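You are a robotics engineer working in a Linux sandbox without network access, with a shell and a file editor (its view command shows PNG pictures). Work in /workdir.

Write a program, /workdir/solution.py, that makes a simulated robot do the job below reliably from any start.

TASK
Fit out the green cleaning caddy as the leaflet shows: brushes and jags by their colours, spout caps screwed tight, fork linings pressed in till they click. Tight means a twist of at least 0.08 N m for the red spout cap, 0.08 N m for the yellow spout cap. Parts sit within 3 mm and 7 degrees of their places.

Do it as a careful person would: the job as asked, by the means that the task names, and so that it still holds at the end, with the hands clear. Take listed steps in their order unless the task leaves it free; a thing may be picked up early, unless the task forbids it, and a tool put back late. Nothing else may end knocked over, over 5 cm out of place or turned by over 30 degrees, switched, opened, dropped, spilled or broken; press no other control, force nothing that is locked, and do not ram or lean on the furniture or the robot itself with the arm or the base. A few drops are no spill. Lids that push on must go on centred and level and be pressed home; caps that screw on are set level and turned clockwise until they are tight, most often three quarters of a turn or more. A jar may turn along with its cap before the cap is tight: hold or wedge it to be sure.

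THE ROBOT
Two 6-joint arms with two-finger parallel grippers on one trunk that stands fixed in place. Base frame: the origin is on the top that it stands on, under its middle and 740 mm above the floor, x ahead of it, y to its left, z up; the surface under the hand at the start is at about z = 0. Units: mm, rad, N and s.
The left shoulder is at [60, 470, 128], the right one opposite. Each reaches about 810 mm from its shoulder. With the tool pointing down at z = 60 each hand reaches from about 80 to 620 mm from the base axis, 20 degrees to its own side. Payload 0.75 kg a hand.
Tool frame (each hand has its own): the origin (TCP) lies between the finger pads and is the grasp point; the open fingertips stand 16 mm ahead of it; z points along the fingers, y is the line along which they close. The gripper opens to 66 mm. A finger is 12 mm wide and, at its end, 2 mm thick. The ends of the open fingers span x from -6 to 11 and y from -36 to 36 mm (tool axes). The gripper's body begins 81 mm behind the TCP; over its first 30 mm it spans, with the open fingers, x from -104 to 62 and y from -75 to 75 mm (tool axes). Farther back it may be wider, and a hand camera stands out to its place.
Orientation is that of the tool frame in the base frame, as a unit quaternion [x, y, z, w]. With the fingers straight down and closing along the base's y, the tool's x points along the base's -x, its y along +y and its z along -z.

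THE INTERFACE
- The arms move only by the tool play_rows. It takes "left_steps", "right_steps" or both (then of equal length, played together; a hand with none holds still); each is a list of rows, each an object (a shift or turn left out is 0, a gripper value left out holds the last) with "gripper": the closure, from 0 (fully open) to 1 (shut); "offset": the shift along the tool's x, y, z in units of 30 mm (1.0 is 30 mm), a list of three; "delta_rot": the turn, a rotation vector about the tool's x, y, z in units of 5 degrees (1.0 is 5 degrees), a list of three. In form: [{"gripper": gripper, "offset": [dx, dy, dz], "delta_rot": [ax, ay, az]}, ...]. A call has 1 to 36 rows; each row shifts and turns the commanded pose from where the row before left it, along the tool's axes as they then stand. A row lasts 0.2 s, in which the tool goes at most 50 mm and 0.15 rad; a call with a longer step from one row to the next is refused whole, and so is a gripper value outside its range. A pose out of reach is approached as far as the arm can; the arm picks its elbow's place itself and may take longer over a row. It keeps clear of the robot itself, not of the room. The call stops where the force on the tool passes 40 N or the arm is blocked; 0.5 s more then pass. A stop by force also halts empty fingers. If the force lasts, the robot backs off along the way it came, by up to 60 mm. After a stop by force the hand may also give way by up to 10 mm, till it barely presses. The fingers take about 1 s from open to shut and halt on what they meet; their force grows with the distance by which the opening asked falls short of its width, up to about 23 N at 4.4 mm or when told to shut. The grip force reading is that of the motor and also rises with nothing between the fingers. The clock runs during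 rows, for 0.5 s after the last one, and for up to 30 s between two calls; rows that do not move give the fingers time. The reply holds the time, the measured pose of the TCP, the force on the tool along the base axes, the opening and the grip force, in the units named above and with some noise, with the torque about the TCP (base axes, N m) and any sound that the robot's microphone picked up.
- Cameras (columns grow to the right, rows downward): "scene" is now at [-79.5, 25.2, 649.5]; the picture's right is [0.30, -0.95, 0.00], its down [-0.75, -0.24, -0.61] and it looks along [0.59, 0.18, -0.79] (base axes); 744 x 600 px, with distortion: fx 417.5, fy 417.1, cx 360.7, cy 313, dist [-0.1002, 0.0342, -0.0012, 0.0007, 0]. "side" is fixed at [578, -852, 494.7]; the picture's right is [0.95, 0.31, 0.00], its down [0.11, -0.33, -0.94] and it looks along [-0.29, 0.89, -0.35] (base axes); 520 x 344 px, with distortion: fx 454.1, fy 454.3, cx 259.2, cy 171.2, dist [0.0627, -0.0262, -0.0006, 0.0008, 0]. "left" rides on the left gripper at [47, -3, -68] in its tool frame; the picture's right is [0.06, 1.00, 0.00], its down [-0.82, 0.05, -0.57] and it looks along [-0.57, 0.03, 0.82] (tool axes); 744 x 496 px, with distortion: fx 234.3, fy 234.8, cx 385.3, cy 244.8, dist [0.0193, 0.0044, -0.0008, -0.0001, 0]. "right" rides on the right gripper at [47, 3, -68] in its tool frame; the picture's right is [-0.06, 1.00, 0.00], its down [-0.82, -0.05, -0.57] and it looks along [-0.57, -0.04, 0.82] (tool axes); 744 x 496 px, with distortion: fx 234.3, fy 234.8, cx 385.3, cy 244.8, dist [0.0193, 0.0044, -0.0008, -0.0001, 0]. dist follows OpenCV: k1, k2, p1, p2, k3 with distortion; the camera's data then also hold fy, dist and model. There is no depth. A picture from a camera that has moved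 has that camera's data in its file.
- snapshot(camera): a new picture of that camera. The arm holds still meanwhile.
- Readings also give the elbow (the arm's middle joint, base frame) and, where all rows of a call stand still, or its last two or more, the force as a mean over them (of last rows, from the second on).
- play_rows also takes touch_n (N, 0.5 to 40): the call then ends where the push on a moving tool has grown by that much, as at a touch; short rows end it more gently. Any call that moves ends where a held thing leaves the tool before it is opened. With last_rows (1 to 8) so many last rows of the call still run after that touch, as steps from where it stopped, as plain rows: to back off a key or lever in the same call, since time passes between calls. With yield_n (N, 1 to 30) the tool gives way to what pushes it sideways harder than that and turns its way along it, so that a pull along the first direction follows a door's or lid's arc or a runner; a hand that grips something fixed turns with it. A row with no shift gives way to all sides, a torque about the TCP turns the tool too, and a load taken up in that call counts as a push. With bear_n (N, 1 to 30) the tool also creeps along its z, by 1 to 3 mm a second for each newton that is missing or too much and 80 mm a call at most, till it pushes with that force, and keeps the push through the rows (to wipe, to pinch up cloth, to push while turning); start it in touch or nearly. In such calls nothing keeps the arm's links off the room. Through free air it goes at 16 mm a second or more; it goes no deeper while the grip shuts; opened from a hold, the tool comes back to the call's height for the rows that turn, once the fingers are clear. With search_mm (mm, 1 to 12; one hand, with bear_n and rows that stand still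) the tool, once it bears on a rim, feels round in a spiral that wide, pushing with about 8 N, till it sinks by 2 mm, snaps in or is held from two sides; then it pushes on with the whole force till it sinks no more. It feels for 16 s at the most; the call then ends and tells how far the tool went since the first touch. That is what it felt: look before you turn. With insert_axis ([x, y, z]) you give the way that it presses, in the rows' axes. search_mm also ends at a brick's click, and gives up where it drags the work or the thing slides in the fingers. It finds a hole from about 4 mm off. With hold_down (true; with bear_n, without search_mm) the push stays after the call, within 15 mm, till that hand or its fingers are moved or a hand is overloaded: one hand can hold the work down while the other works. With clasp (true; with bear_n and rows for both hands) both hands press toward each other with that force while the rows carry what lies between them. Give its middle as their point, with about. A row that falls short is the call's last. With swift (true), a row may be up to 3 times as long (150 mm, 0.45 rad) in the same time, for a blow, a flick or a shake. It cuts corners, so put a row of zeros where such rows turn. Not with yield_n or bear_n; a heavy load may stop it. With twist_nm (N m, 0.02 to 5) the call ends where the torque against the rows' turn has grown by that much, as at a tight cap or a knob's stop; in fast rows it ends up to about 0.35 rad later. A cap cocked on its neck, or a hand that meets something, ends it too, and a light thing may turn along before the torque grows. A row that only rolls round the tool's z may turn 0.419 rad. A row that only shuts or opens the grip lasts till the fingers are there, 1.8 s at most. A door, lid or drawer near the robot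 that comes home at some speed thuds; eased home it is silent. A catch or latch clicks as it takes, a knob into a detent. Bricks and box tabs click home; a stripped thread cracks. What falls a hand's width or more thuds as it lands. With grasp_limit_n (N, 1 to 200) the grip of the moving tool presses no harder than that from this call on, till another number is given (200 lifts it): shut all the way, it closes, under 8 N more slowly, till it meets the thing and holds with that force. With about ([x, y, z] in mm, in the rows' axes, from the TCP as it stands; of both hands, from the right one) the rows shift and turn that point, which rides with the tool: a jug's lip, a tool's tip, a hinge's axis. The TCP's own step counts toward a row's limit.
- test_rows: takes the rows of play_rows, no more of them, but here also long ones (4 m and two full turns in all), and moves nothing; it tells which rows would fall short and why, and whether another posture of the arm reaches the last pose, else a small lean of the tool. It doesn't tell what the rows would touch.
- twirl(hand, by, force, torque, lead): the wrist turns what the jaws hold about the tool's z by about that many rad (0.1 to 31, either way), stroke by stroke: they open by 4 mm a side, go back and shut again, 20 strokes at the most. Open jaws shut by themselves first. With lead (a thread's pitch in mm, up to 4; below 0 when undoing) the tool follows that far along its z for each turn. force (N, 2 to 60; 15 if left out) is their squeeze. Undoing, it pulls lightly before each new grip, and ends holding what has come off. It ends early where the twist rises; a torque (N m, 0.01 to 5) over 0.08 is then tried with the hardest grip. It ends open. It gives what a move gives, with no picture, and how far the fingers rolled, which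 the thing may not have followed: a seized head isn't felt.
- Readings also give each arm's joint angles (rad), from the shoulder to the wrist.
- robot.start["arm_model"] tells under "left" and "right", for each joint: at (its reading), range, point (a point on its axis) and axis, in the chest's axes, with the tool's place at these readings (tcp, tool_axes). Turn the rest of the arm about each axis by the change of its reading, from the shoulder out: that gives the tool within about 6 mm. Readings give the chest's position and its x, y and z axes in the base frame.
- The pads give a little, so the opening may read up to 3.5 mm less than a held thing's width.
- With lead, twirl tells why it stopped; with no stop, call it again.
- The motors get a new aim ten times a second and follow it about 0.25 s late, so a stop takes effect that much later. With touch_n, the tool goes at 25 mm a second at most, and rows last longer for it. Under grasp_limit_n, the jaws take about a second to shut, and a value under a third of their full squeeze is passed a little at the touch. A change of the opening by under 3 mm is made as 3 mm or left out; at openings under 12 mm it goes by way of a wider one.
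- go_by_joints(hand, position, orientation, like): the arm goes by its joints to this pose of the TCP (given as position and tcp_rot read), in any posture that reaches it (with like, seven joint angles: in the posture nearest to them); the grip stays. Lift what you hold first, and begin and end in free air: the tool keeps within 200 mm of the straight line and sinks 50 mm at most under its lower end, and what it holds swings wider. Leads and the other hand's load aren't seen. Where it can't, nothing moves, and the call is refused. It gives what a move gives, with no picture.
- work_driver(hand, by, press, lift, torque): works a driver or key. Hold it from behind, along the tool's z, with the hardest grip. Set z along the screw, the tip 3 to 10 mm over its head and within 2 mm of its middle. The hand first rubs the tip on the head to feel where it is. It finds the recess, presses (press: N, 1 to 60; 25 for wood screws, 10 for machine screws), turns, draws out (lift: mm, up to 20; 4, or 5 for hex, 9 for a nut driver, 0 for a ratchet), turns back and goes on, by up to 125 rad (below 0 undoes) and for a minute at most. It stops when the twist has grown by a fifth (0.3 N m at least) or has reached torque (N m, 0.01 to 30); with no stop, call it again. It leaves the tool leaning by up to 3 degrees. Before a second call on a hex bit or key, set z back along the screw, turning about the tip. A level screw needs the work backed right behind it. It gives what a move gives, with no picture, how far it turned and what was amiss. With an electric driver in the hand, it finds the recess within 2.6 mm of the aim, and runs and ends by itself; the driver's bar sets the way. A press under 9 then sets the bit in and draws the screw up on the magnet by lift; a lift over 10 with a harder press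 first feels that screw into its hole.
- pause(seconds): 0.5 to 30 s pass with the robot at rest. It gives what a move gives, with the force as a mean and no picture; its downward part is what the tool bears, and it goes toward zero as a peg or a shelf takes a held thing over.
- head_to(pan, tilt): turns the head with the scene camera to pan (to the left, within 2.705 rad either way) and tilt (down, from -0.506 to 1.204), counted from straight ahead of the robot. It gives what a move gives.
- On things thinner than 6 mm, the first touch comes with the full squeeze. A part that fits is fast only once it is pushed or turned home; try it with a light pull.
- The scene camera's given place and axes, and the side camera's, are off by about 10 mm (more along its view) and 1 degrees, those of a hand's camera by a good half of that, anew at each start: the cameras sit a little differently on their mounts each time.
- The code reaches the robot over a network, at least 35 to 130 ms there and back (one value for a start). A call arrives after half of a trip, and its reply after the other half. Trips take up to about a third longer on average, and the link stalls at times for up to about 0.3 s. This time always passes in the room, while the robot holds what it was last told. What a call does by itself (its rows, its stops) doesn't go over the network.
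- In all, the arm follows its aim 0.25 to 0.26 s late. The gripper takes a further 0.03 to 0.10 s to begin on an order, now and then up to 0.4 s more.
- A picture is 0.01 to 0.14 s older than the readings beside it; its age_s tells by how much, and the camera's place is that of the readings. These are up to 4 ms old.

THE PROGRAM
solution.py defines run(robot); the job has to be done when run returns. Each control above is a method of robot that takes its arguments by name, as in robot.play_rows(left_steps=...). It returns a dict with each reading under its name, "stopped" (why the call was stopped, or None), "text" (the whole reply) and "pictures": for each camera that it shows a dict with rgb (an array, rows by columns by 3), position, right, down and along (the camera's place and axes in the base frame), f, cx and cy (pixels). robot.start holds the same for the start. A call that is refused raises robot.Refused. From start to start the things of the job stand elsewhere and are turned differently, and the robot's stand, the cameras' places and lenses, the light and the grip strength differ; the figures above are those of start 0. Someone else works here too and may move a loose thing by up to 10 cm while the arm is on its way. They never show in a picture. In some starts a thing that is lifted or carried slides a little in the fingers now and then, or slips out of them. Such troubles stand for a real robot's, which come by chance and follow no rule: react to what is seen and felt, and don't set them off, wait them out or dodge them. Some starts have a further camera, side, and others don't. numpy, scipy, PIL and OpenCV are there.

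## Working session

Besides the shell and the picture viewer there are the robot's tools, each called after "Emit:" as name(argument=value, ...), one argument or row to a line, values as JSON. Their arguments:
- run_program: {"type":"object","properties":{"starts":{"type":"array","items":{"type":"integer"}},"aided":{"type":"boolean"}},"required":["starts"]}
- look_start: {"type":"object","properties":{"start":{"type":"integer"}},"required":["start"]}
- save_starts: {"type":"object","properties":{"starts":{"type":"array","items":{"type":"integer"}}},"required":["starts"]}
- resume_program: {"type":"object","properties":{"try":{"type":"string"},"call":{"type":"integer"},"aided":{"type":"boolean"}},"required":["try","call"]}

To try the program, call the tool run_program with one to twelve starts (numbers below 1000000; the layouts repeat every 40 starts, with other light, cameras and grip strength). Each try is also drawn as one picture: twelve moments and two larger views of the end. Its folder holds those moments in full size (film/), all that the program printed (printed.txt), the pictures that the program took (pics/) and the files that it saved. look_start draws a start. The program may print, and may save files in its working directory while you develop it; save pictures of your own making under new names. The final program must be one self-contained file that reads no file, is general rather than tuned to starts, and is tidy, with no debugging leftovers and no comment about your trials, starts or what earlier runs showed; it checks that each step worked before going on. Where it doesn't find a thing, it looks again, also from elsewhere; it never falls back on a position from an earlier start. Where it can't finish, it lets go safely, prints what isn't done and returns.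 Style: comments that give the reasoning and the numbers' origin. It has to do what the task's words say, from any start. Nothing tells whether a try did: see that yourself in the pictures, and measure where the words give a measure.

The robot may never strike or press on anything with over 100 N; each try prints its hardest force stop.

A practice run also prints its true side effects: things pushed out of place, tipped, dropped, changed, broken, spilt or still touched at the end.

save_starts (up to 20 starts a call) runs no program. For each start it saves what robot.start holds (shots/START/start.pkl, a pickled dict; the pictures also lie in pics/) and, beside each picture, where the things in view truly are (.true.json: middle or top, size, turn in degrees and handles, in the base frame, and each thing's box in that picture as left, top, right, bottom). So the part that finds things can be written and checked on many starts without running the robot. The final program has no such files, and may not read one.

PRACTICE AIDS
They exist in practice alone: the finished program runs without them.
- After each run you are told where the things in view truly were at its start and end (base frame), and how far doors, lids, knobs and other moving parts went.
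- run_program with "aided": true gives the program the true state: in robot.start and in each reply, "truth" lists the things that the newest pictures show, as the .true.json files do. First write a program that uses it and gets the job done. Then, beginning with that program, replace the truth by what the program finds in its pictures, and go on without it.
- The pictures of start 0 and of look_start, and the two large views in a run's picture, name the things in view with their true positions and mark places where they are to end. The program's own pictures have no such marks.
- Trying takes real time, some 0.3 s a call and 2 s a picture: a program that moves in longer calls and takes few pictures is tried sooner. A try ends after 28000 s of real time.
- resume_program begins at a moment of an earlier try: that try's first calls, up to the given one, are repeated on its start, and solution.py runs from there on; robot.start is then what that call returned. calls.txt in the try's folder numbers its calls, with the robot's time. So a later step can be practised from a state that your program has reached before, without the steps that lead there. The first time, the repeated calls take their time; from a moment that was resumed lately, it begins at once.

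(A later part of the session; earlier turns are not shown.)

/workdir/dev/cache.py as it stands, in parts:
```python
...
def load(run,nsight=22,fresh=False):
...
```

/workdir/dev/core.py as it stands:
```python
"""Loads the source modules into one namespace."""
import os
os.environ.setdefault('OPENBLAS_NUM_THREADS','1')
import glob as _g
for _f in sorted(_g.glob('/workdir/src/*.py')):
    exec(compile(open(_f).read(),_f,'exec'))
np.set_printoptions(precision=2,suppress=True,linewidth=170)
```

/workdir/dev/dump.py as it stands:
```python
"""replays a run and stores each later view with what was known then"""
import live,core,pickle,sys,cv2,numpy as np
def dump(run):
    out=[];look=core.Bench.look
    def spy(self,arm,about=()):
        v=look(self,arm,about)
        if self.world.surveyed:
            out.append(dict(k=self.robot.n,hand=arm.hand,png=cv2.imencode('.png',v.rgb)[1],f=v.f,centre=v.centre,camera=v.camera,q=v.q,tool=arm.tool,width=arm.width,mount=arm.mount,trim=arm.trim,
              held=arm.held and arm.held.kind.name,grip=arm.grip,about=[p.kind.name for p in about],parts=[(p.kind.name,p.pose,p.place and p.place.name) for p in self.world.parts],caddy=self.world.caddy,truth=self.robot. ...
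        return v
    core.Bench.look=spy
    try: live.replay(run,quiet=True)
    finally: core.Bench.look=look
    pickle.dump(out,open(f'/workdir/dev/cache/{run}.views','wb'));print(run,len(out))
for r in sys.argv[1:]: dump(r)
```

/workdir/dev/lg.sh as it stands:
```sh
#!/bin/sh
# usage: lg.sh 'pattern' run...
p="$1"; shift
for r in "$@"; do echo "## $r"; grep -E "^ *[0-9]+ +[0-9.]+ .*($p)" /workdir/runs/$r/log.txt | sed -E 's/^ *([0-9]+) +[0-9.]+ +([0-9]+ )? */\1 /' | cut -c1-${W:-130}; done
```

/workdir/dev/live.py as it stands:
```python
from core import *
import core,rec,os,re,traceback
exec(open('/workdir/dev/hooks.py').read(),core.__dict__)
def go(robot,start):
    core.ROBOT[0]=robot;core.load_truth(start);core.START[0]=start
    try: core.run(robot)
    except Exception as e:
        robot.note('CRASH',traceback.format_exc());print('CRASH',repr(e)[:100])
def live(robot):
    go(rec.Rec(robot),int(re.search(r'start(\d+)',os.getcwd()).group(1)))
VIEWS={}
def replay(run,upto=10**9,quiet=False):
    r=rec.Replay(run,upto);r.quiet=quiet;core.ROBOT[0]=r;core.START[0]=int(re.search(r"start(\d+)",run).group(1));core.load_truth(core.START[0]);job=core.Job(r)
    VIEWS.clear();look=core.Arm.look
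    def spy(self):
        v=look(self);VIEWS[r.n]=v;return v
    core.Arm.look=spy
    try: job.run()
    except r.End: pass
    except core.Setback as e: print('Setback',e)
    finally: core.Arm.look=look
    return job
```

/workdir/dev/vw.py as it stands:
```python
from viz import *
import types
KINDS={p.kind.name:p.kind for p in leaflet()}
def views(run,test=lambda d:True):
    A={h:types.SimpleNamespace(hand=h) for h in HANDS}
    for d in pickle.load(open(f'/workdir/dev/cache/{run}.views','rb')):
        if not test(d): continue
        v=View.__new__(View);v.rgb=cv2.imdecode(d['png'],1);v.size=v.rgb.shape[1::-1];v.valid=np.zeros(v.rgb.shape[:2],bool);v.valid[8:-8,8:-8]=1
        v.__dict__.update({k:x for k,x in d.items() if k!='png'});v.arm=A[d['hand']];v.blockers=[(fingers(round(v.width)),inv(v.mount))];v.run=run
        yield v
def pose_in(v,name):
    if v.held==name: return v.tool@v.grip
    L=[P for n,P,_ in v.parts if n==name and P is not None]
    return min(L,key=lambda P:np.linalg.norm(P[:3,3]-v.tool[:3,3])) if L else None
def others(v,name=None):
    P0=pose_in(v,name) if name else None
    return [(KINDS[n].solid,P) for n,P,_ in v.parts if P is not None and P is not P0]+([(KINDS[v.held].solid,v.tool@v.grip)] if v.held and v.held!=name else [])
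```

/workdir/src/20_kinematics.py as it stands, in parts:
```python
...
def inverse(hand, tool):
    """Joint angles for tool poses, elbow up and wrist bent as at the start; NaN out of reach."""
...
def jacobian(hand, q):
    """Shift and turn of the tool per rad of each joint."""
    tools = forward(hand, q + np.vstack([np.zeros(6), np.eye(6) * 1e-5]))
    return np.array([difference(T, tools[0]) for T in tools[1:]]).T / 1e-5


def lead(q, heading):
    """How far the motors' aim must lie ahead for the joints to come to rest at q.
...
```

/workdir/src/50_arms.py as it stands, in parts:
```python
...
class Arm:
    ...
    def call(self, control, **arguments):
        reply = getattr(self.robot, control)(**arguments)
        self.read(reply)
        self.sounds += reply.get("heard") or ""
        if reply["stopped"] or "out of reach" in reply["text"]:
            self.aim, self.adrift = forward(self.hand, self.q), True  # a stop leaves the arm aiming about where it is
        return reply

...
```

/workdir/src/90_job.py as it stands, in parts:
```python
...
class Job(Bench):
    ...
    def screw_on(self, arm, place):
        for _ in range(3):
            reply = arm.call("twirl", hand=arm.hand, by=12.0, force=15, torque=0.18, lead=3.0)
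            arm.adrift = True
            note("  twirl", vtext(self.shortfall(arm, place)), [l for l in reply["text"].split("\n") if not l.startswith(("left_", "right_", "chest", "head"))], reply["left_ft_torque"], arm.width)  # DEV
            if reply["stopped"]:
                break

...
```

```bash
cd /workdir; cat src/10_geometry.py | sed -n 1,305p
```

```text
import collections
import functools
import itertools
import re

import cv2
import numpy as np
from scipy.sparse.csgraph import dijkstra
from scipy.spatial import ConvexHull
from scipy.spatial.transform import Rotation

cv2.setNumThreads(1)


# ======================================================================================
# Poses (4 x 4 matrices, mm and rad) and solids made of convex pieces
# ======================================================================================

EX, EY, EZ = np.eye(3)
DEG = np.pi / 180


def unit(v):
    v = np.asarray(v, float)
    return v / np.maximum(np.linalg.norm(v, axis=-1, keepdims=True), 1e-12)


def shift(x=0.0, y=0.0, z=0.0):
    T = np.eye(4)
    T[:3, 3] = x, y, z
    return T


def turn(rotvec):
    T = np.eye(4)
    T[:3, :3] = cv2.Rodrigues(np.asarray(rotvec, float))[0]
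    return T


def rot_x(angle):
    return turn(EX * angle)


def rot_y(angle):
    return turn(EY * angle)


def rot_z(angle):
    return turn(EZ * angle)


def step(v):
    """The pose for six numbers: a shift and a rotation vector."""
    T = turn(v[3:6])
    T[:3, 3] = v[:3]
    return T


def unstep(T):
    return np.r_[T[:3, 3], Rotation.from_matrix(T[:3, :3]).as_rotvec()]


def inv(T):
    U = T.copy()
    U[..., :3, :3] = np.swapaxes(T[..., :3, :3], -1, -2)
    U[..., :3, 3:] = -U[..., :3, :3] @ T[..., :3, 3:]
    return U


def apply(T, points):
    return np.asarray(points) @ T[:3, :3].T + T[:3, 3]


def nudged(T, v):
    """T shifted and turned about its own origin, both along the outer frame's axes."""
    U = turn(v[3:6]) @ T
    U[:3, 3] = T[:3, 3] + v[:3]
    return U


def difference(A, B):
    """The six numbers v for which nudged(B, v) is A."""
    return np.r_[A[:3, 3] - B[:3, 3], Rotation.from_matrix(A[:3, :3] @ B[:3, :3].T).as_rotvec()]


def apart(A, B):
    """Distance and angle between two poses."""
    v = difference(A, B)
    return np.linalg.norm(v[:3]), np.linalg.norm(v[3:])


def angle_between(a, b):
    return np.arccos(np.clip(unit(a) @ unit(b), -1, 1))


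def swing(a, b):
    """The smallest rotation vector that turns direction a into direction b."""
    return unit(np.cross(a, b)) * angle_between(a, b)


class Piece:
    """A convex body: its corners, its face planes (n, d with n.x + d <= 0 inside) and colour."""

    def __init__(self, corners, colour=None):
        self.corners = np.asarray(corners, float)
        self.colour = colour
        self.hull = ConvexHull(self.corners)
        _, first = np.unique(np.round(self.hull.equations, 4) + 0.0, axis=0, return_index=True)
        self.planes = self.hull.equations[first]
        self.centre = (self.corners.min(0) + self.corners.max(0)) / 2
        self.radius = np.linalg.norm(self.corners - self.centre, axis=1).max()

    def distance(self, points):
        """Signed distance; near an outer edge it errs on the short, safe side."""
        return (points @ self.planes[:, :3].T + self.planes[:, 3]).max(-1)

    def fences(self):
        """Planes that touch the piece: its faces, and a fan of them round every sharp edge."""
        fans = [unit(n + (m - n) * share) for _, _, n, m in self.edges() if n @ m < 0.8 for share in (0.3, 0.5, 0.7)]
        normals = unit(np.unique(np.round(list(self.planes[:, :3]) + fans, 3) + 0.0, axis=0))
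        return np.c_[normals, -(self.corners @ normals.T).max(0)]

    def gap(self, poses, other):
        """The distance to another piece at each of some poses in its frame; never too long."""
        def beyond(fences, corners):
            return (fences @ corners).min(2).max(1)
        ours, theirs = (np.c_[piece.corners, np.ones(len(piece.corners))].T for piece in (self, other))
        return np.maximum(beyond(other.fences, poses @ ours), beyond(self.fences, inv(poses) @ theirs))

    def hides(self, eye, points, margin):
        """Which sight lines from the eye to the points pass through the piece, grown by margin."""
        near = self.planes[:, :3] @ eye + self.planes[:, 3] - margin
        far = points @ self.planes[:, :3].T + self.planes[:, 3] - margin
        with np.errstate(divide="ignore", invalid="ignore"):
            crossing = near / (near - far)
        enter = np.where(near > 0, np.where(far < 0, crossing, 2.0), 0.0).max(1)
        leave = np.where((near <= 0) & (far > 0), crossing, 1.0).min(1)
        return enter < leave

    def top(self, xy, pose):
        """The height over these places of the piece at a pose; minus infinity beside it."""
        planes = self.planes @ inv(pose)
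        up = planes[planes[:, 2] > 0.01]
        z = (-(xy @ up[:, :2].T + up[:, 3]) / up[:, 2]).min(1)
        return np.where((np.c_[xy, z] @ planes[:, :3].T + planes[:, 3]).max(1) < 0.01, z, -np.inf)

    def scatter(self, spacing):
        """Points spread evenly over the faces, and their normals."""
        a, b, c = self.corners[self.hull.simplices].transpose(1, 0, 2)
        run = np.cumsum(np.linalg.norm(np.cross(b - a, c - a), axis=1) / 2)
        ranks = np.arange(0.5, max(run[-1] / spacing ** 2, 8))
        face = np.searchsorted(run, ranks / (ranks[-1] + 0.5) * run[-1])
        shares = np.outer(ranks, (0.7549, 0.5698)) % 1  # steps by the plastic number never bunch up
        shares = np.where(shares.sum(1, keepdims=True) > 1, 1 - shares, shares)
        return a[face] + shares[:, :1] * (b - a)[face] + shares[:, 1:] * (c - a)[face], self.hull.equations[face, :3]

    def edges(self):
        """Each edge as its two ends and the normals of the two faces that meet in it."""
        normals = self.hull.equations[:, :3]
        for i, neighbours in enumerate(self.hull.neighbors):
            for k, j in enumerate(neighbours):
                if j > i and normals[i] @ normals[j] < 0.9999:
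                    a, b = self.corners[np.delete(self.hull.simplices[i], k)]
                    yield a, b, normals[i], normals[j]


def box(xs, ys, zs, colour=None, bevel=0.0):
    corners = np.array(list(itertools.product(xs, ys, zs)), float)
    if bevel:
        inward = np.sign(corners.mean(0) - corners) * bevel
        corners = np.vstack([corners + inward * keep for keep in 1 - np.eye(3)])
    return Piece(corners, colour)


def prism(outline, ys, colour=None):
    """A convex outline in x and z, drawn out along y."""
    return Piece([(x, y, z) for x, z in outline for y in ys], colour)


def ring(radius, z, at=(0, 0), sides=24):
    angles = np.arange(sides) * 2 * np.pi / sides
    radius = radius * 2 / (1 + np.cos(np.pi / sides))  # as much outside the circle as inside
    return np.c_[at[0] + radius * np.cos(angles), at[1] + radius * np.sin(angles), np.full(sides, z)]


def lathe(profile, colour=None, at=(0, 0), sides=24):
    """A convex profile of (radius, z) turned about the vertical."""
    return Piece(np.vstack([ring(r, z, at, sides) for r, z in profile]), colour)


def rectangle(centre, size, z):
    signs = np.array([(-1, -1), (1, -1), (1, 1), (-1, 1)])
    return np.c_[np.add(centre, signs * np.divide(size, 2)), np.full(4, z)]


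class Mark:
    """An outline on a face (a hole's rim, a label) or, with two points, a single line."""

    def __init__(self, points, normal, colour=None):
        self.points, self.normal, self.colour = np.asarray(points, float), unit(normal), colour

    def covers(self, points):
        sides = np.cross(np.roll(self.points, -1, 0) - self.points, points[:, None] - self.points) @ self.normal
        return (np.abs((points - self.points[0]) @ self.normal) < 0.1) & ((sides > 0).all(1) | (sides < 0).all(1))

    def edges(self):
        count = len(self.points)
        for i in range(count if count > 2 else 1):
            yield self.points[i], self.points[(i + 1) % count], self.normal, self.normal


Edges = collections.namedtuple("Edges", "points spans face1 face2 sharp")


class Solid:
    """Convex pieces and marks, with sample points along every edge that a picture may show.

    An edge shows where it is the outline as seen from the camera. If it is sharp it shows
    between two visible faces too, unless `rounded` says that the real edges are eased.
    """

    def __init__(self, pieces, marks=(), spacing=2.0, rounded=False):
        self.pieces, self.marks = list(pieces), list(marks)
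        self.corners = np.vstack([piece.corners for piece in self.pieces])
        self.centre = (self.corners.min(0) + self.corners.max(0)) / 2
        self.radius = np.linalg.norm(self.corners - self.centre, axis=1).max()
        self.spacing, self.rounded = spacing, rounded

    def edges(self):
        rows = []
        for owner in self.pieces + self.marks:
            is_mark = isinstance(owner, Mark)
            for a, b, n1, n2 in owner.edges():
                length = np.linalg.norm(b - a)
                count = max(1, round(length / self.spacing))
                sharp = is_mark or (n1 @ n2 < 0.6 and not self.rounded)
                rows += [(*(a + (b - a) * (k + 0.5) / count), *((b - a) / count), *n1, *n2, sharp, is_mark)
                         for k in range(count)]
        rows = np.array(rows)
        # A seam where one piece lies against another is no edge of the whole.
        buried = np.zeros(len(rows), bool)
        for face, other in ((6, 9), (9, 6)):
            n, m = rows[:, face:face + 3], rows[:, other:other + 3]
            inward = -unit(m - n * (m * n).sum(1, keepdims=True))
            buried |= self.distance(rows[:, :3] + 0.2 * n + 0.05 * inward) < 0
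        rows = rows[~buried | (rows[:, 13] > 0)]
        return Edges(*(part.copy() for part in np.split(rows[:, :12], 4, axis=1)), rows[:, 12] > 0)

    def distance(self, points):
        return np.min([piece.distance(points) for piece in self.pieces], axis=0)

    def skin(self):
        """Some 600 points on the surface, with their normals and the index of their colour."""
        spacing = np.sqrt(sum(piece.hull.area for piece in self.pieces) / 600)
        scattered = [piece.scatter(spacing) for piece in self.pieces]
        colours = np.concatenate([[COLOURS.index(piece.colour)] * len(points) for piece, (points, _) in zip(self.pieces, scattered)])
        points, normals = map(np.vstack, zip(*scattered))
        for mark in self.marks:
            if mark.colour:
                colours[mark.covers(points)] = COLOURS.index(mark.colour)
        bare = self.distance(points + 0.3 * normals) > 0
        return points[bare], normals[bare], colours[bare]

    def hides(self, eye, points, margin):
        hidden = np.zeros(len(points), bool)
        rays = unit(points - eye)
        for piece in self.pieces:
            to_centre = piece.centre - eye
            close = to_centre @ to_centre - (rays @ to_centre) ** 2 < (piece.radius + abs(margin)) ** 2
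            if close.any():
                hidden[close] |= piece.hides(eye, points[close], margin)
        return hidden

    def seen_from(self, eye):
        """Indices of the edge samples that show from an eye given in the solid's frame."""
        edges = self.edges
        rays = unit(eye - edges.points)
        a, b = np.einsum("ij,ij->i", rays, edges.face1), np.einsum("ij,ij->i", rays, edges.face2)
        shown = np.flatnonzero((a * b < 0) | (edges.sharp & (np.minimum(a, b) > 0.12)))
        return shown[~self.hides(eye, edges.points[shown], -0.3)]

    def moved(self, pose):
        return Solid([Piece(apply(pose, piece.corners)) for piece in self.pieces])

    def gaps(self, poses, obstacles, cap):
        """For each pose, the least distance to some (solid, pose) pairs; exact only from -1 to cap."""
        gap = np.full(len(poses), float(cap))
        centres = np.array([(*piece.centre, 1) for piece in self.pieces])
        radii = np.array([piece.radius for piece in self.pieces])
        middles = (poses @ np.r_[self.centre, 1])[:, :3]
        for solid, at in obstacles:
            close = np.linalg.norm(middles - apply(at, solid.centre), axis=1) < self.radius + solid.radius + cap
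            close = np.flatnonzero(close & (gap > -1))
            local = inv(at) @ poses[close]
            spheres = np.swapaxes(local @ centres.T, 1, 2)[..., :3]
            for other in solid.pieces if len(close) else ():
                least = other.distance(spheres) - radii
                for k in np.flatnonzero(least.min(0) < cap):
                    near = (least[:, k] < gap[close]) & (gap[close] > -1)
                    if near.any():
                        gap[close[near]] = np.minimum(gap[close[near]], self.pieces[k].gap(local[near], other))
        return gap
```

```bash
cd /workdir/dev; cp -r ../src ../dev/src_014; (time python3 dump.py 014_start45 014_start55 014_start60 014_start72 > /tmp/d1.txt 2>&1) 2>>/tmp/d1.txt & (time python3 dump.py 014_start40 014_start44 014_start49 014_start71 014_start77 > /tmp/d2.txt 2>&1) 2>>/tmp/d2.txt; wait; cat /tmp/d1.txt /tmp/d2.txt
```

```text
Not done: ['red cap', 'yellow cap']
014_start45 30
Not done: ['red cap', 'yellow cap']
014_start55 16
Not done: []
014_start60 47
Not done: []
014_start72 50

real	1m31.031s
user	1m29.937s
sys	0m0.291s
Not done: ['tip block', 'brass guide', 'red jag', 'yellow jag', 'blue jag', 'red brush', 'yellow brush', 'blue brush']
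014_start40 25
Not done: ['tip block', 'red jag', 'yellow jag', 'blue jag', 'red brush', 'yellow brush', 'blue brush']
014_start44 58
Not done: ['tip block', 'red jag', 'yellow jag', 'blue jag', 'red brush', 'yellow brush', 'blue brush']
014_start49 12
Setback there is nowhere to put the fork
014_start71 36
Setback there is nowhere to put the fork
014_start77 42

real	1m44.766s
user	1m43.600s
sys	0m0.351s
```

```bash
cd /workdir; W=150 dev/lg.sh '=====|pick|SETBACK|shut|CRASH|carry|swing|dipped|landed|search|seated|inspect|STOP|click' 014_start71 | sed -n 1,150p
```

```text
## 014_start71
74 ===== rod handle
74 pick left 4.3 (411.7,-200.4,107.8 t60.4 a-70 y-70.4) (0, 0, 85) 46.0 False
78 pick left 3.3 (410.9,-200.3,109.1 t60.0 a-69 y-69.5) (0, 0, 85) 46.0 False
85 shut 22.6 of 24.0 [-1.6 0.3 -1.4 | 0.1 0.4 0.0]
87 carry True (355.3,293.2,20.0 t0.0 a0 y30.1) (348.3,289.2,111.3 t59.6 a30 y30.1)
91 swing [ 4.06 -3.23] 4.2
92 swing [ 1.42 -1.78] 4.9
93 swing [ 1.02 -1.14] 5.2
94 swing [0.62 1.17] 7.2
95 swing [ 0.23 -0.63] 5.5
96 swing [0.39 0.33] 6.2
97 swing [-0.22 -0.17] 6.1
99 dipped 0 [0.3 1.0 18.9 | -0.1 1.4 -0.0] [-0.5  0.2  0.1]
101 landed [1.4 -0.0 -0.3 | 0.2 0.0 -0.0] [0.6 0.5 4.2]
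102 seated [1.6 0.0 1.0 | -0.2 -0.2 0.0] [0.6 0.5 4.2]
107 inspect 0.82 [2.7 0.6 0.8 | 0.4 -1.4 -3.8] (353.4,295.3,75.8 t1.4 a-167 y26.7) err 0.4,0.3,0.8 t0
107 ===== left fork
107 pick left 1.1 (450.1,423.3,114.8 t0.8 a70 y0.6) (0, 0, 90) 38.0 False
111 pick left 0.1 (450.5,423.4,114.2 t0.3 a52 y0.2) (0, 0, 90) 38.0 False
118 shut 15.2 of 16.0 [0.8 0.8 0.2 | 0.1 -0.2 0.5]
120 carry True (313.2,350.2,20.1 t0.0 a0 y0.1) (316.7,350.2,120.3 t0.2 a0 y0.1)
124 swing [-1.13 -0.86] 5.8
125 swing [-0.19 -0.63] 5.7
126 swing [-0.3  -0.16] 5.7
127 swing [-0.15 -0.31] 5.7
128 swing [-0.06  0.25] 6.2
130 STOP play_rows stopped in row 6 (left hand): the force on the tool changed by as much as was asked; the commanded pose now lies on the row's line,
130 dipped 0 [-1.1 0.3 38.2 | 0.8 1.6 -0.2] [ 0.4 -0.6 -1.4]
132 STOP play_rows stopped in row 23 (left hand): the force on the tool changed by as much as was asked; the commanded pose now lies on the row's line
132 landed [0.9 -1.3 5.7 | -0.1 -0.2 0.1] [-2.9  0.5 -1.5]
133 search [1.8 -1.6 -0.1 | -0.3 -0.5 0.2] None
135 seated [0.6 -0.5 -0.7 | 0.3 0.4 -0.0] [-1.2 -0.1 -1.3]
140 inspect 0.86 [3.9 -0.8 -1.7 | -0.2 -1.4 -0.0] (312.2,351.5,88.4 t1.5 a170 y-0.0) err 2.2,-0.5,-1.6 t0
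140 ===== right fork
140 pick left 0.9 (447.0,492.8,101.0 t15.2 a0 y-0.1) (0, 0, 76) 38.0 False
144 pick left -0.1 (448.1,494.0,100.5 t14.8 a1 y0.1) (0, 0, 76) 38.0 False
150 SETBACK the fork has moved
153 pick left 1.0 (470.4,483.7,123.6 t13.1 a-76 y-75.5) (0, 0, 76) 38.0 False
156 SETBACK the fork is no longer where it was
160 pick left 1.4 (451.7,492.8,98.5 t14.7 a-179 y0.0) (0, 0, 76) 38.0 False
164 pick left 0.4 (452.0,493.3,99.1 t14.3 a-179 y-0.1) (0, 0, 76) 38.0 False
173 shut 15.6 of 16.0 [0.3 -0.4 1.1 | -0.1 -0.5 0.2]
175 carry True (313.6,26.2,20.1 t0.0 a0 y-179.9) (308.5,26.2,106.1 t14.5 a0 y-179.9)
179 swing [-0.75 -2.82] 2.0
180 swing [ 1.67 -1.  ] 2.8
181 swing [-0.79  0.84] 4.7
182 swing [ 1.09 -0.82] 2.0
183 swing [ 0.55 -0.24] 1.5
184 swing [ 0.02 -0.2 ] 1.6
186 STOP play_rows stopped in row 6 (left hand): the force on the tool changed by as much as was asked; the commanded pose now lies on the row's line,
186 dipped 0 [0.7 1.8 38.0 | 0.9 0.5 0.1] [-0.1  1.1 -1.5]
188 STOP play_rows stopped in row 8 (left hand): the force on the tool changed by as much as was asked; the commanded pose now lies on the row's line,
188 landed [3.6 -4.7 42.1 | -0.6 -0.2 0.2] [ 1.  -2.1  2.4]
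190 seated [2.4 -6.5 41.8 | -0.6 0.2 0.4] [-1.5  1.1 -2. ]
194 swing [-1.56  0.25] 7.2
195 swing [-1.54  0.23] 7.2
196 swing [ 0.07 -1.37] 7.3
197 swing [0.11 0.08] 9.1
199 STOP play_rows stopped in row 4 (left hand): the force on the tool changed by as much as was asked; the commanded pose now lies on the row's line,
199 dipped 1 [-0.1 1.2 44.3 | 0.9 0.1 0.2] [-2.6  3.3 -2.2]
199 landed [-0.1 1.2 44.3 | 0.9 0.1 0.2] [-2.6  3.3 -2.2]
201 seated [-0.9 -1.4 44.9 | 0.5 0.2 0.3] [ 0.4 -1.6 -0.1]
204 swing [0.87 1.25] 5.4
205 swing [-0.39  0.7 ] 2.8
206 swing [ 0.76 -0.17] 2.8
207 swing [ 0.97 -0.06] 3.2
208 swing [0.04 0.43] 3.4
209 swing [0.75 0.19] 3.1
210 swing [-1.94 -0.88] 3.0
211 swing [0.61 0.21] 2.9
213 STOP play_rows stopped in row 6 (left hand): the force on the tool changed by as much as was asked; the commanded pose now lies on the row's line,
213 dipped 2 [1.0 -0.2 42.3 | 0.7 0.1 -0.3] [-2.5  2.7 -1.6]
213 landed [1.0 -0.2 42.3 | 0.7 0.1 -0.3] [-2.5  2.7 -1.6]
215 seated [0.4 -1.8 41.8 | 0.6 0.1 -0.2] [ 0.4 -2.4 -0.8]
218 swing [-0.62  0.1 ] 5.4
219 swing [0.53 0.95] 4.9
220 swing [ 0.11 -0.45] 3.3
221 swing [-0.89  1.04] 5.5
222 swing [ 0.34 -1.49] 2.1
223 swing [ 1.05 -0.52] 3.2
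224 swing [0.07 0.03] 5.0
226 STOP play_rows stopped in row 6 (left hand): the force on the tool changed by as much as was asked; the commanded pose now lies on the row's line,
226 dipped 3 [-0.4 2.2 40.6 | 1.2 0.4 0.2] [-1.2  4.2 -2.6]
226 landed [-0.4 2.2 40.6 | 1.2 0.4 0.2] [-1.2  4.2 -2.6]
228 seated [-1.0 0.6 40.4 | 1.1 0.4 0.1] [-0.5  1.3 -2.2]
232 swing [0.01 0.28] 6.8
234 STOP play_rows stopped in row 4 (left hand): the force on the tool changed by as much as was asked; the commanded pose now lies on the row's line,
234 dipped 4 [-0.5 0.5 44.6 | 0.6 0.4 -0.0] [-1.8  4.4 -2.8]
234 landed [-0.5 0.5 44.6 | 0.6 0.4 -0.0] [-1.8  4.4 -2.8]
236 seated [-1.4 -1.6 44.4 | 0.4 0.6 -0.1] [ 1.  -1.7 -0.2]
239 swing [-1.54  0.5 ] 6.1
240 swing [0.16 0.49] 5.6
241 swing [-0.22 -0.06] 4.8
243 STOP play_rows stopped in row 6 (left hand): the force on the tool changed by as much as was asked; the commanded pose now lies on the row's line,
243 dipped 5 [-0.3 2.1 39.8 | 0.8 0.4 -0.0] [-1.7  4.8 -3.3]
245 STOP play_rows stopped in row 20 (left hand): the force on the tool changed by as much as was asked; the commanded pose now lies on the row's line
245 landed [1.4 1.3 16.1 | -0.0 -0.2 -0.1] [-1.7  3.3 -3.1]
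246 search [1.4 0.1 11.2 | -0.4 -0.4 -0.1] None
248 seated [0.3 -0.7 10.1 | -0.0 0.2 -0.0] [-0.1 -0.9 -1.8]
252 swing [ 0.32 -0.26] 5.5
253 swing [-0.14 -1.8 ] 5.0
254 swing [-0.14  0.09] 7.1
256 STOP play_rows stopped in row 6 (left hand): the force on the tool changed by as much as was asked; the commanded pose now lies on the row's line,
256 dipped 6 [-1.6 1.1 41.7 | 0.7 0.5 0.0] [-1.4  4.8 -1.9]
256 landed [-1.6 1.1 41.7 | 0.7 0.5 0.0] [-1.4  4.8 -1.9]
258 seated [-2.8 -1.8 41.5 | 0.4 0.6 -0.1] [ 2.2 -3.1 -0.5]
261 swing [0.42 0.35] 5.3
262 swing [-0.76 -0.77] 3.8
263 swing [-0.48  1.14] 5.8
264 swing [ 1.3  -0.77] 4.0
265 swing [-0.83  0.01] 5.3
266 swing [ 1.3  -0.29] 5.5
267 swing [ 0.24 -0.17] 5.5
269 STOP play_rows stopped in row 6 (left hand): the force on the tool changed by as much as was asked; the commanded pose now lies on the row's line,
269 dipped 7 [0.9 -1.1 42.2 | 0.2 0.2 -0.1] [-0.8  1.5 -0.7]
269 landed [0.9 -1.1 42.2 | 0.2 0.2 -0.1] [-0.8  1.5 -0.7]
271 seated [0.4 -2.4 41.9 | 0.2 0.3 -0.1] [ 0.5 -1.7 -0.7]
274 swing [-0.27 -0.24] 5.5
276 STOP play_rows stopped in row 3 (left hand): the force on the tool changed by as much as was asked; the commanded pose now lies on the row's line,
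276 dipped 8 [-0.7 2.7 42.6 | 0.6 0.4 0.1] [-0.3 -0.4 -1.1]
276 landed [-0.7 2.7 42.6 | 0.6 0.4 0.1] [-0.3 -0.4 -1.1]
278 seated [-1.5 0.5 42.5 | 0.3 0.6 0.1] [ 1.6 -3.2 -0.7]
281 swing [-1.56 -0.01] 6.7
282 swing [-0.65  0.41] 6.6
283 swing [ 1.58 -1.04] 4.1
284 swing [-0.11 -0.52] 5.7
285 swing [-0.75  1.25] 7.8
286 swing [ 0.28 -0.61] 4.9
287 swing [-0.44 -0.08] 6.2
288 swing [ 1.22 -0.95] 6.3
290 STOP play_rows stopped in row 6 (left hand): the force on the tool changed by as much as was asked; the commanded pose now lies on the row's line,
290 dipped 9 [-2.8 -1.9 42.4 | 0.5 0.3 -0.1] [-1.6  4.4 -1.3]
290 landed [-2.8 -1.9 42.4 | 0.5 0.3 -0.1] [-1.6  4.4 -1.3]
292 seated [-3.8 -4.0 41.8 | 0.3 0.4 -0.0] [-0.1  0.3  0.1]
293 SETBACK the right fork does not go in
293 CRASH Traceback (most recent call last):
```

```bash
cd /workdir; cat dev/g2.py dev/viz.py dev/mont.py; cat src/20_kinematics.py | sed -n 1,82p
```

```text
from vw import *
ims=[];L=[]
for a in sys.argv[1:]:
    run,ks=a.split(':');ks=list(map(int,ks.split(',')))
    for v in views('012_start'+run,lambda d:d['k'] in ks):
        o=[Outline(v,CADDY,v.caddy,others(v))]+([Outline(v,KINDS[v.held].solid,v.tool@v.grip)] if v.held else [])
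        ims.append(draw(v,outlines=o,f=1,crop=(72,0,672,400),g=.55));L.append('%s %d'%(run,v.k))
mont(ims,2,'a',L)
from core import *
from mont import *
def draw(view,fit=None,outlines=(),f=2,crop=None,g=.6,pad=25):
    """overlay of sample points; green where an edge was found"""
    pts=[];k=0
    if fit is not None:
        for o in fit.outlines.values():
            if o.view is view: pts+=[(p,h) for p,h in zip(view.project(apply(fit.pose,o.points)),fit.hits[k:k+len(o.uv)])]
            k+=len(o.uv)
    for o in outlines: pts+=[(p,-1) for p in o.uv]
    x0,y0,x1,y1=0,0,*view.size
    if crop=='auto' and pts:
        P=np.array([p for p,h in pts]);c=(P.min(0)+P.max(0))/2;r=(P.max(0)-P.min(0)).max()/2+pad
        crop=(c[0]-r,c[1]-r,c[0]+r,c[1]+r)
    if crop is not None and crop!='auto': x0,y0,x1,y1=crop
    if f>30: f=f/(x1-x0)
    M=np.array([[f,0,-x0*f],[0,f,-y0*f]],float)
    im=cv2.warpAffine(gam(view.rgb,g),M,(int(round((x1-x0)*f)),int(round((y1-y0)*f))),flags=cv2.INTER_CUBIC)
    for p,h in pts:
        c=(0,255,255) if h<0 else (0,255,0) if h>.2 else (255,0,0)
        cv2.circle(im,tuple(np.round((p-(x0,y0))*f*16).astype(int)),14,c,-1,cv2.LINE_AA,4)
    return im
def ortho(v,O,a,b,ra,rb,s,grid=10,g=.55,lab=2):
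    """picture laid on the plane O+u*a+w*b; u runs right, w runs up"""
    u=np.arange(ra[0],ra[1],1/s);w=np.arange(rb[1],rb[0],-1/s)
    P=np.asarray(O,float)+u[None,:,None]*np.asarray(a)+w[:,None,None]*np.asarray(b);uv=v.project(P).astype(np.float32)
    im=cv2.remap(gam(v.rgb,g),uv[...,0],uv[...,1],cv2.INTER_CUBIC);o=im.copy()
    for k in range(int(np.ceil(ra[0]/grid)),int(ra[1]/grid)+1):
        x=int(round((k*grid-ra[0])*s));cv2.line(o,(x,0),(x,len(w)),(0,255,255) if k else (255,0,0))
        if k%lab==0: cv2.putText(im,'%g'%(k*grid),(x-8,10),0,.35,(0,0,255));cv2.putText(o,'%g'%(k*grid),(x-8,10),0,.35,(0,0,255))
    for k in range(int(np.ceil(rb[0]/grid)),int(rb[1]/grid)+1):
        y=int(round((rb[1]-k*grid)*s));cv2.line(o,(0,y),(len(u),y),(0,255,255) if k else (255,0,0))
        if k%lab==0: cv2.putText(im,'%g'%(k*grid),(0,y+3),0,.35,(0,0,255));cv2.putText(o,'%g'%(k*grid),(0,y+3),0,.35,(0,0,255))
    return cv2.addWeighted(im,.7,o,.3,0)
import cv2,numpy as np,pickle,sys
def load(run): return pickle.load(open(f'/workdir/runs/{run}/log.pkl','rb'))
def mont(ims,n,out,labels=None):
    H=max(i.shape[0] for i in ims);W=max(i.shape[1] for i in ims)
    o=[]
    for k,i in enumerate(ims):
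        c=np.zeros((H,W,3),np.uint8);c[:i.shape[0],:i.shape[1]]=i
        if labels is not None: cv2.putText(c,str(labels[k]),(3,16),0,.55,(255,255,0),2)
        o.append(c)
    while len(o)%n: o.append(o[0]*0)
    cv2.imwrite('/workdir/pics/'+out+'.png',np.vstack([np.hstack(o[i:i+n]) for i in range(0,len(o),n)])[...,::-1])
def gam(im,g=.7): return (255*(im/255.)**g).astype(np.uint8)
# ======================================================================================
# The arms' kinematics. Joint angles are those of the right arm; the left one reads its
# waist and its two rolls with the opposite sign. Lengths are those of robot.start["arm_model"].
# ======================================================================================

HANDS = ("left", "right")
SHOULDER = {"left": np.array([60.0, 470.0, 128.0]), "right": np.array([60.0, -470.0, 128.0])}
JOINT_SIGNS = {"left": np.array([-1, 1, 1, -1, 1, -1]), "right": np.ones(6)}
# Toward the middle, a waist is held back at 1.34 rad, where the arm would meet the trunk.
JOINT_RANGE = {hand: np.array([waist, (-1.815, 1.222), (0.035, 3.107), (-3.054, 3.054), (-1.833, 2.199), (-3.054, 3.054)])
               for hand, waist in (("left", (-1.34, 2.0)), ("right", (-2.0, 1.34)))}
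UPPER_ARM, FOREARM, HAND = np.array([59.55, 0.0, 300.0]), 300.0, 199.8
DOWN = rot_y(np.pi)  # the tool's orientation with the fingers straight down


def spins(axis, angles):
    """Rotation matrices about a coordinate axis (1 for y, 2 for z) for an array of angles."""
    R = np.zeros(np.shape(angles) + (3, 3))
    i, j = (axis + 1) % 3, (axis + 2) % 3
    R[..., axis, axis] = 1
    R[..., i, i] = R[..., j, j] = np.cos(angles)
    R[..., j, i] = np.sin(angles)
    R[..., i, j] = -R[..., j, i]
    return R


def chain(hand, q):
    """Elbow, wrist and the tool's pose for joint angles q (any number of them at once)."""
    q = np.moveaxis(np.asarray(q, float), -1, 0)
    R = spins(2, q[0]) @ spins(1, q[1])
    elbow = SHOULDER[hand] + R @ UPPER_ARM
    R = R @ spins(1, q[2])
    wrist = elbow + FOREARM * R[..., 2]
    tool = np.zeros(q.shape[1:] + (4, 4))
    tool[..., :3, :3] = R @ spins(2, q[3]) @ spins(1, q[4]) @ spins(2, q[5])
    tool[..., :3, 3] = wrist + HAND * tool[..., :3, 2]
    tool[..., 3, 3] = 1
    return elbow, wrist, tool


def forward(hand, q):
    return chain(hand, q)[2]


def inverse(hand, tool):
    """Joint angles for tool poses, elbow up and wrist bent as at the start; NaN out of reach."""
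    wrist = tool[..., :3, 3] - HAND * tool[..., :3, 2] - SHOULDER[hand]
    out, up = np.hypot(wrist[..., 0], wrist[..., 1]), wrist[..., 2]
    upper, kink = np.linalg.norm(UPPER_ARM), np.arctan2(UPPER_ARM[0], UPPER_ARM[2])
    with np.errstate(invalid="ignore"):
        bend = np.arccos((out ** 2 + up ** 2 - upper ** 2 - FOREARM ** 2) / (2 * upper * FOREARM))
    waist = np.arctan2(wrist[..., 1], wrist[..., 0])
    shoulder = np.arctan2(out, up) - np.arctan2(FOREARM * np.sin(bend), upper + FOREARM * np.cos(bend)) - kink
    M = np.swapaxes(spins(2, waist) @ spins(1, shoulder + bend + kink), -1, -2) @ tool[..., :3, :3]
    return np.stack([waist, shoulder, bend + kink, np.arctan2(M[..., 1, 2], M[..., 0, 2]),
                     np.arccos(np.clip(M[..., 2, 2], -1, 1)), np.arctan2(M[..., 2, 1], -M[..., 2, 0])], -1)


def in_range(hand, q, margin):
    with np.errstate(invalid="ignore"):
        return ((q > JOINT_RANGE[hand][:, 0] + margin) & (q < JOINT_RANGE[hand][:, 1] - margin)).all(-1)


def jacobian(hand, q):
    """Shift and turn of the tool per rad of each joint."""
    tools = forward(hand, q + np.vstack([np.zeros(6), np.eye(6) * 1e-5]))
    return np.array([difference(T, tools[0]) for T in tools[1:]]).T / 1e-5


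def lead(q, heading):
    """How far the motors' aim must lie ahead for the joints to come to rest at q.

    The shoulder and elbow sag with the lever of the weight beyond them, and every joint stops
    short by its friction when it comes from one side (heading, -1 to 1). The numbers are fitted
    to the readings after free moves; what is left scatters by 2 to 3 mrad.
    """
    elbow, wrist, tool = chain("left", np.r_[0.0, q[1:]])
    weight = 0.25 * elbow[0] + 0.5 * wrist[0] + 0.25 * tool[0, 3]
    on_shoulder, on_elbow = (weight - SHOULDER["left"][0]) / 1000, (weight - elbow[0]) / 1000
    sag = np.array([0, 35 * on_shoulder, 25 * on_elbow, 0, 0, 0])
    friction = np.array([2.5, 2 + 28 * abs(on_shoulder), 7, 2.7, 3.3, 2.5])
    return (friction * heading - sag) / 1000
```

```bash
cd /workdir/dev; sed -i "s/views('012_start'+run/views(run[:3]+'_start'+run[3:]/" g2.py; python3 g2.py 01471:190,201,236,248 && echo ok
```

```text
ok
```

View /workdir/pics/a.png

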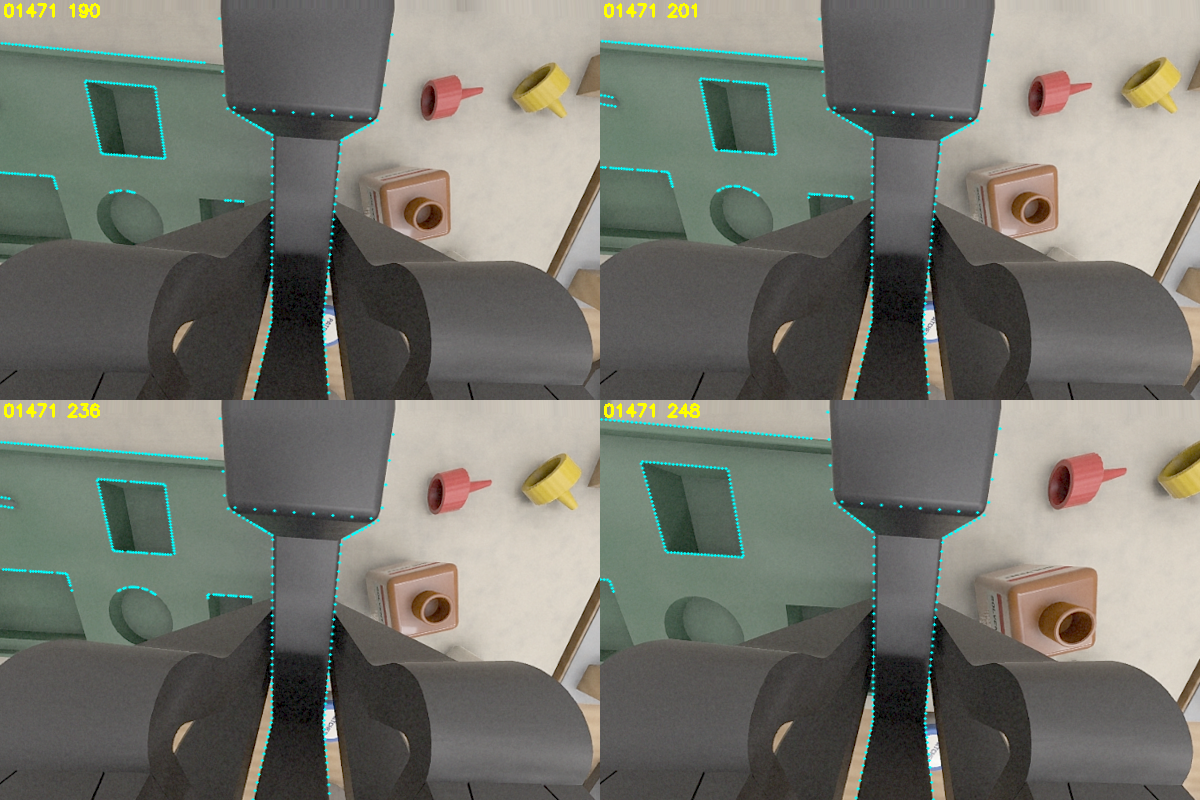

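```bash
cd /workdir/dev; cat > k1.py <<'E'
import live,core,sys,numpy as np,pickle
from core import *
R=[];call=core.Arm.call
def spy(self,control,**a):
    r=call(self,control,**a)
    R.append((self.robot.n,self.hand,control,self.adrift,bool(self.held),self.q.copy(),inverse(self.hand,self.aim),self.force.copy(),np.array(r[self.hand+'_ft_torque']),r['stopped']))
    return r
core.Arm.call=spy
live.replay(sys.argv[1],quiet=True)
pickle.dump(R,open('cache/k_%s.pkl'%sys.argv[1],'wb'))
E
python3 k1.py 014_start71 & python3 k1.py 014_start44; wait
cat > k2.py <<'E'
from core import *
import pickle
for run in ('014_start71','014_start44'):
    R=[r for r in pickle.load(open('cache/k_%s.pkl'%run,'rb')) if r[1]=='left' and not r[3] and r[0]>74]
    T=np.array([jacobian('left',r[5]).T@np.r_[r[7]/1000,r[8]] for r in R]);E=np.array([r[6]-r[5]-lead(r[5],0) for r in R])
    for j in range(6):
        p=np.polyfit(E[:,j],T[:,j],1);print(j,'k %.1f Nm/rad off %.2f'%(p[0],p[1]),'corr %.2f'%np.corrcoef(E[:,j],T[:,j])[0,1],'E sd %.1f mrad'%(E[:,j].std()*1000),'T sd %.2f'%T[:,j].std(),np.percentile(T[:,j],[2,98]))
print([r[9] for r in pickle.load(open('cache/k_014_start71.pkl','rb')) if r[9]][0])
E
python3 k2.py
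```

```text
Setback there is nowhere to put the fork
Not done: ['tip block', 'red jag', 'yellow jag', 'blue jag', 'red brush', 'yellow brush', 'blue brush']
0 k -21.1 Nm/rad off -0.07 corr -0.21 E sd 3.0 mrad T sd 0.30 [-0.71  0.45]
1 k -45.4 Nm/rad off 0.05 corr -0.62 E sd 9.6 mrad T sd 0.71 [-1.16  1.76]
2 k -94.2 Nm/rad off -0.39 corr -0.75 E sd 6.9 mrad T sd 0.86 [-1.5  1.3]
3 k 5.3 Nm/rad off -0.03 corr 0.18 E sd 4.6 mrad T sd 0.13 [-0.29  0.21]
4 k -0.7 Nm/rad off -0.27 corr -0.01 E sd 4.0 mrad T sd 0.50 [-1.3   0.79]
5 k -1.2 Nm/rad off -0.00 corr -0.21 E sd 4.1 mrad T sd 0.02 [-0.05  0.05]
0 k -29.6 Nm/rad off 0.01 corr -0.36 E sd 4.3 mrad T sd 0.35 [-0.7   0.69]
1 k -99.0 Nm/rad off -0.73 corr -0.65 E sd 11.3 mrad T sd 1.71 [-4.89  1.25]
2 k -90.5 Nm/rad off -0.32 corr -0.66 E sd 8.0 mrad T sd 1.10 [-3.3   1.45]
3 k -3.3 Nm/rad off -0.05 corr -0.06 E sd 3.5 mrad T sd 0.19 [-0.49  0.27]
4 k -7.0 Nm/rad off -0.02 corr -0.06 E sd 4.2 mrad T sd 0.53 [-1.01  1.32]
5 k -7.4 Nm/rad off 0.00 corr -0.69 E sd 5.9 mrad T sd 0.06 [-0.13  0.21]
stopped in row 6 (left hand): the force on the tool changed by as much as was asked; the commanded pose now lies on the row's line, as far along as the tool got
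```

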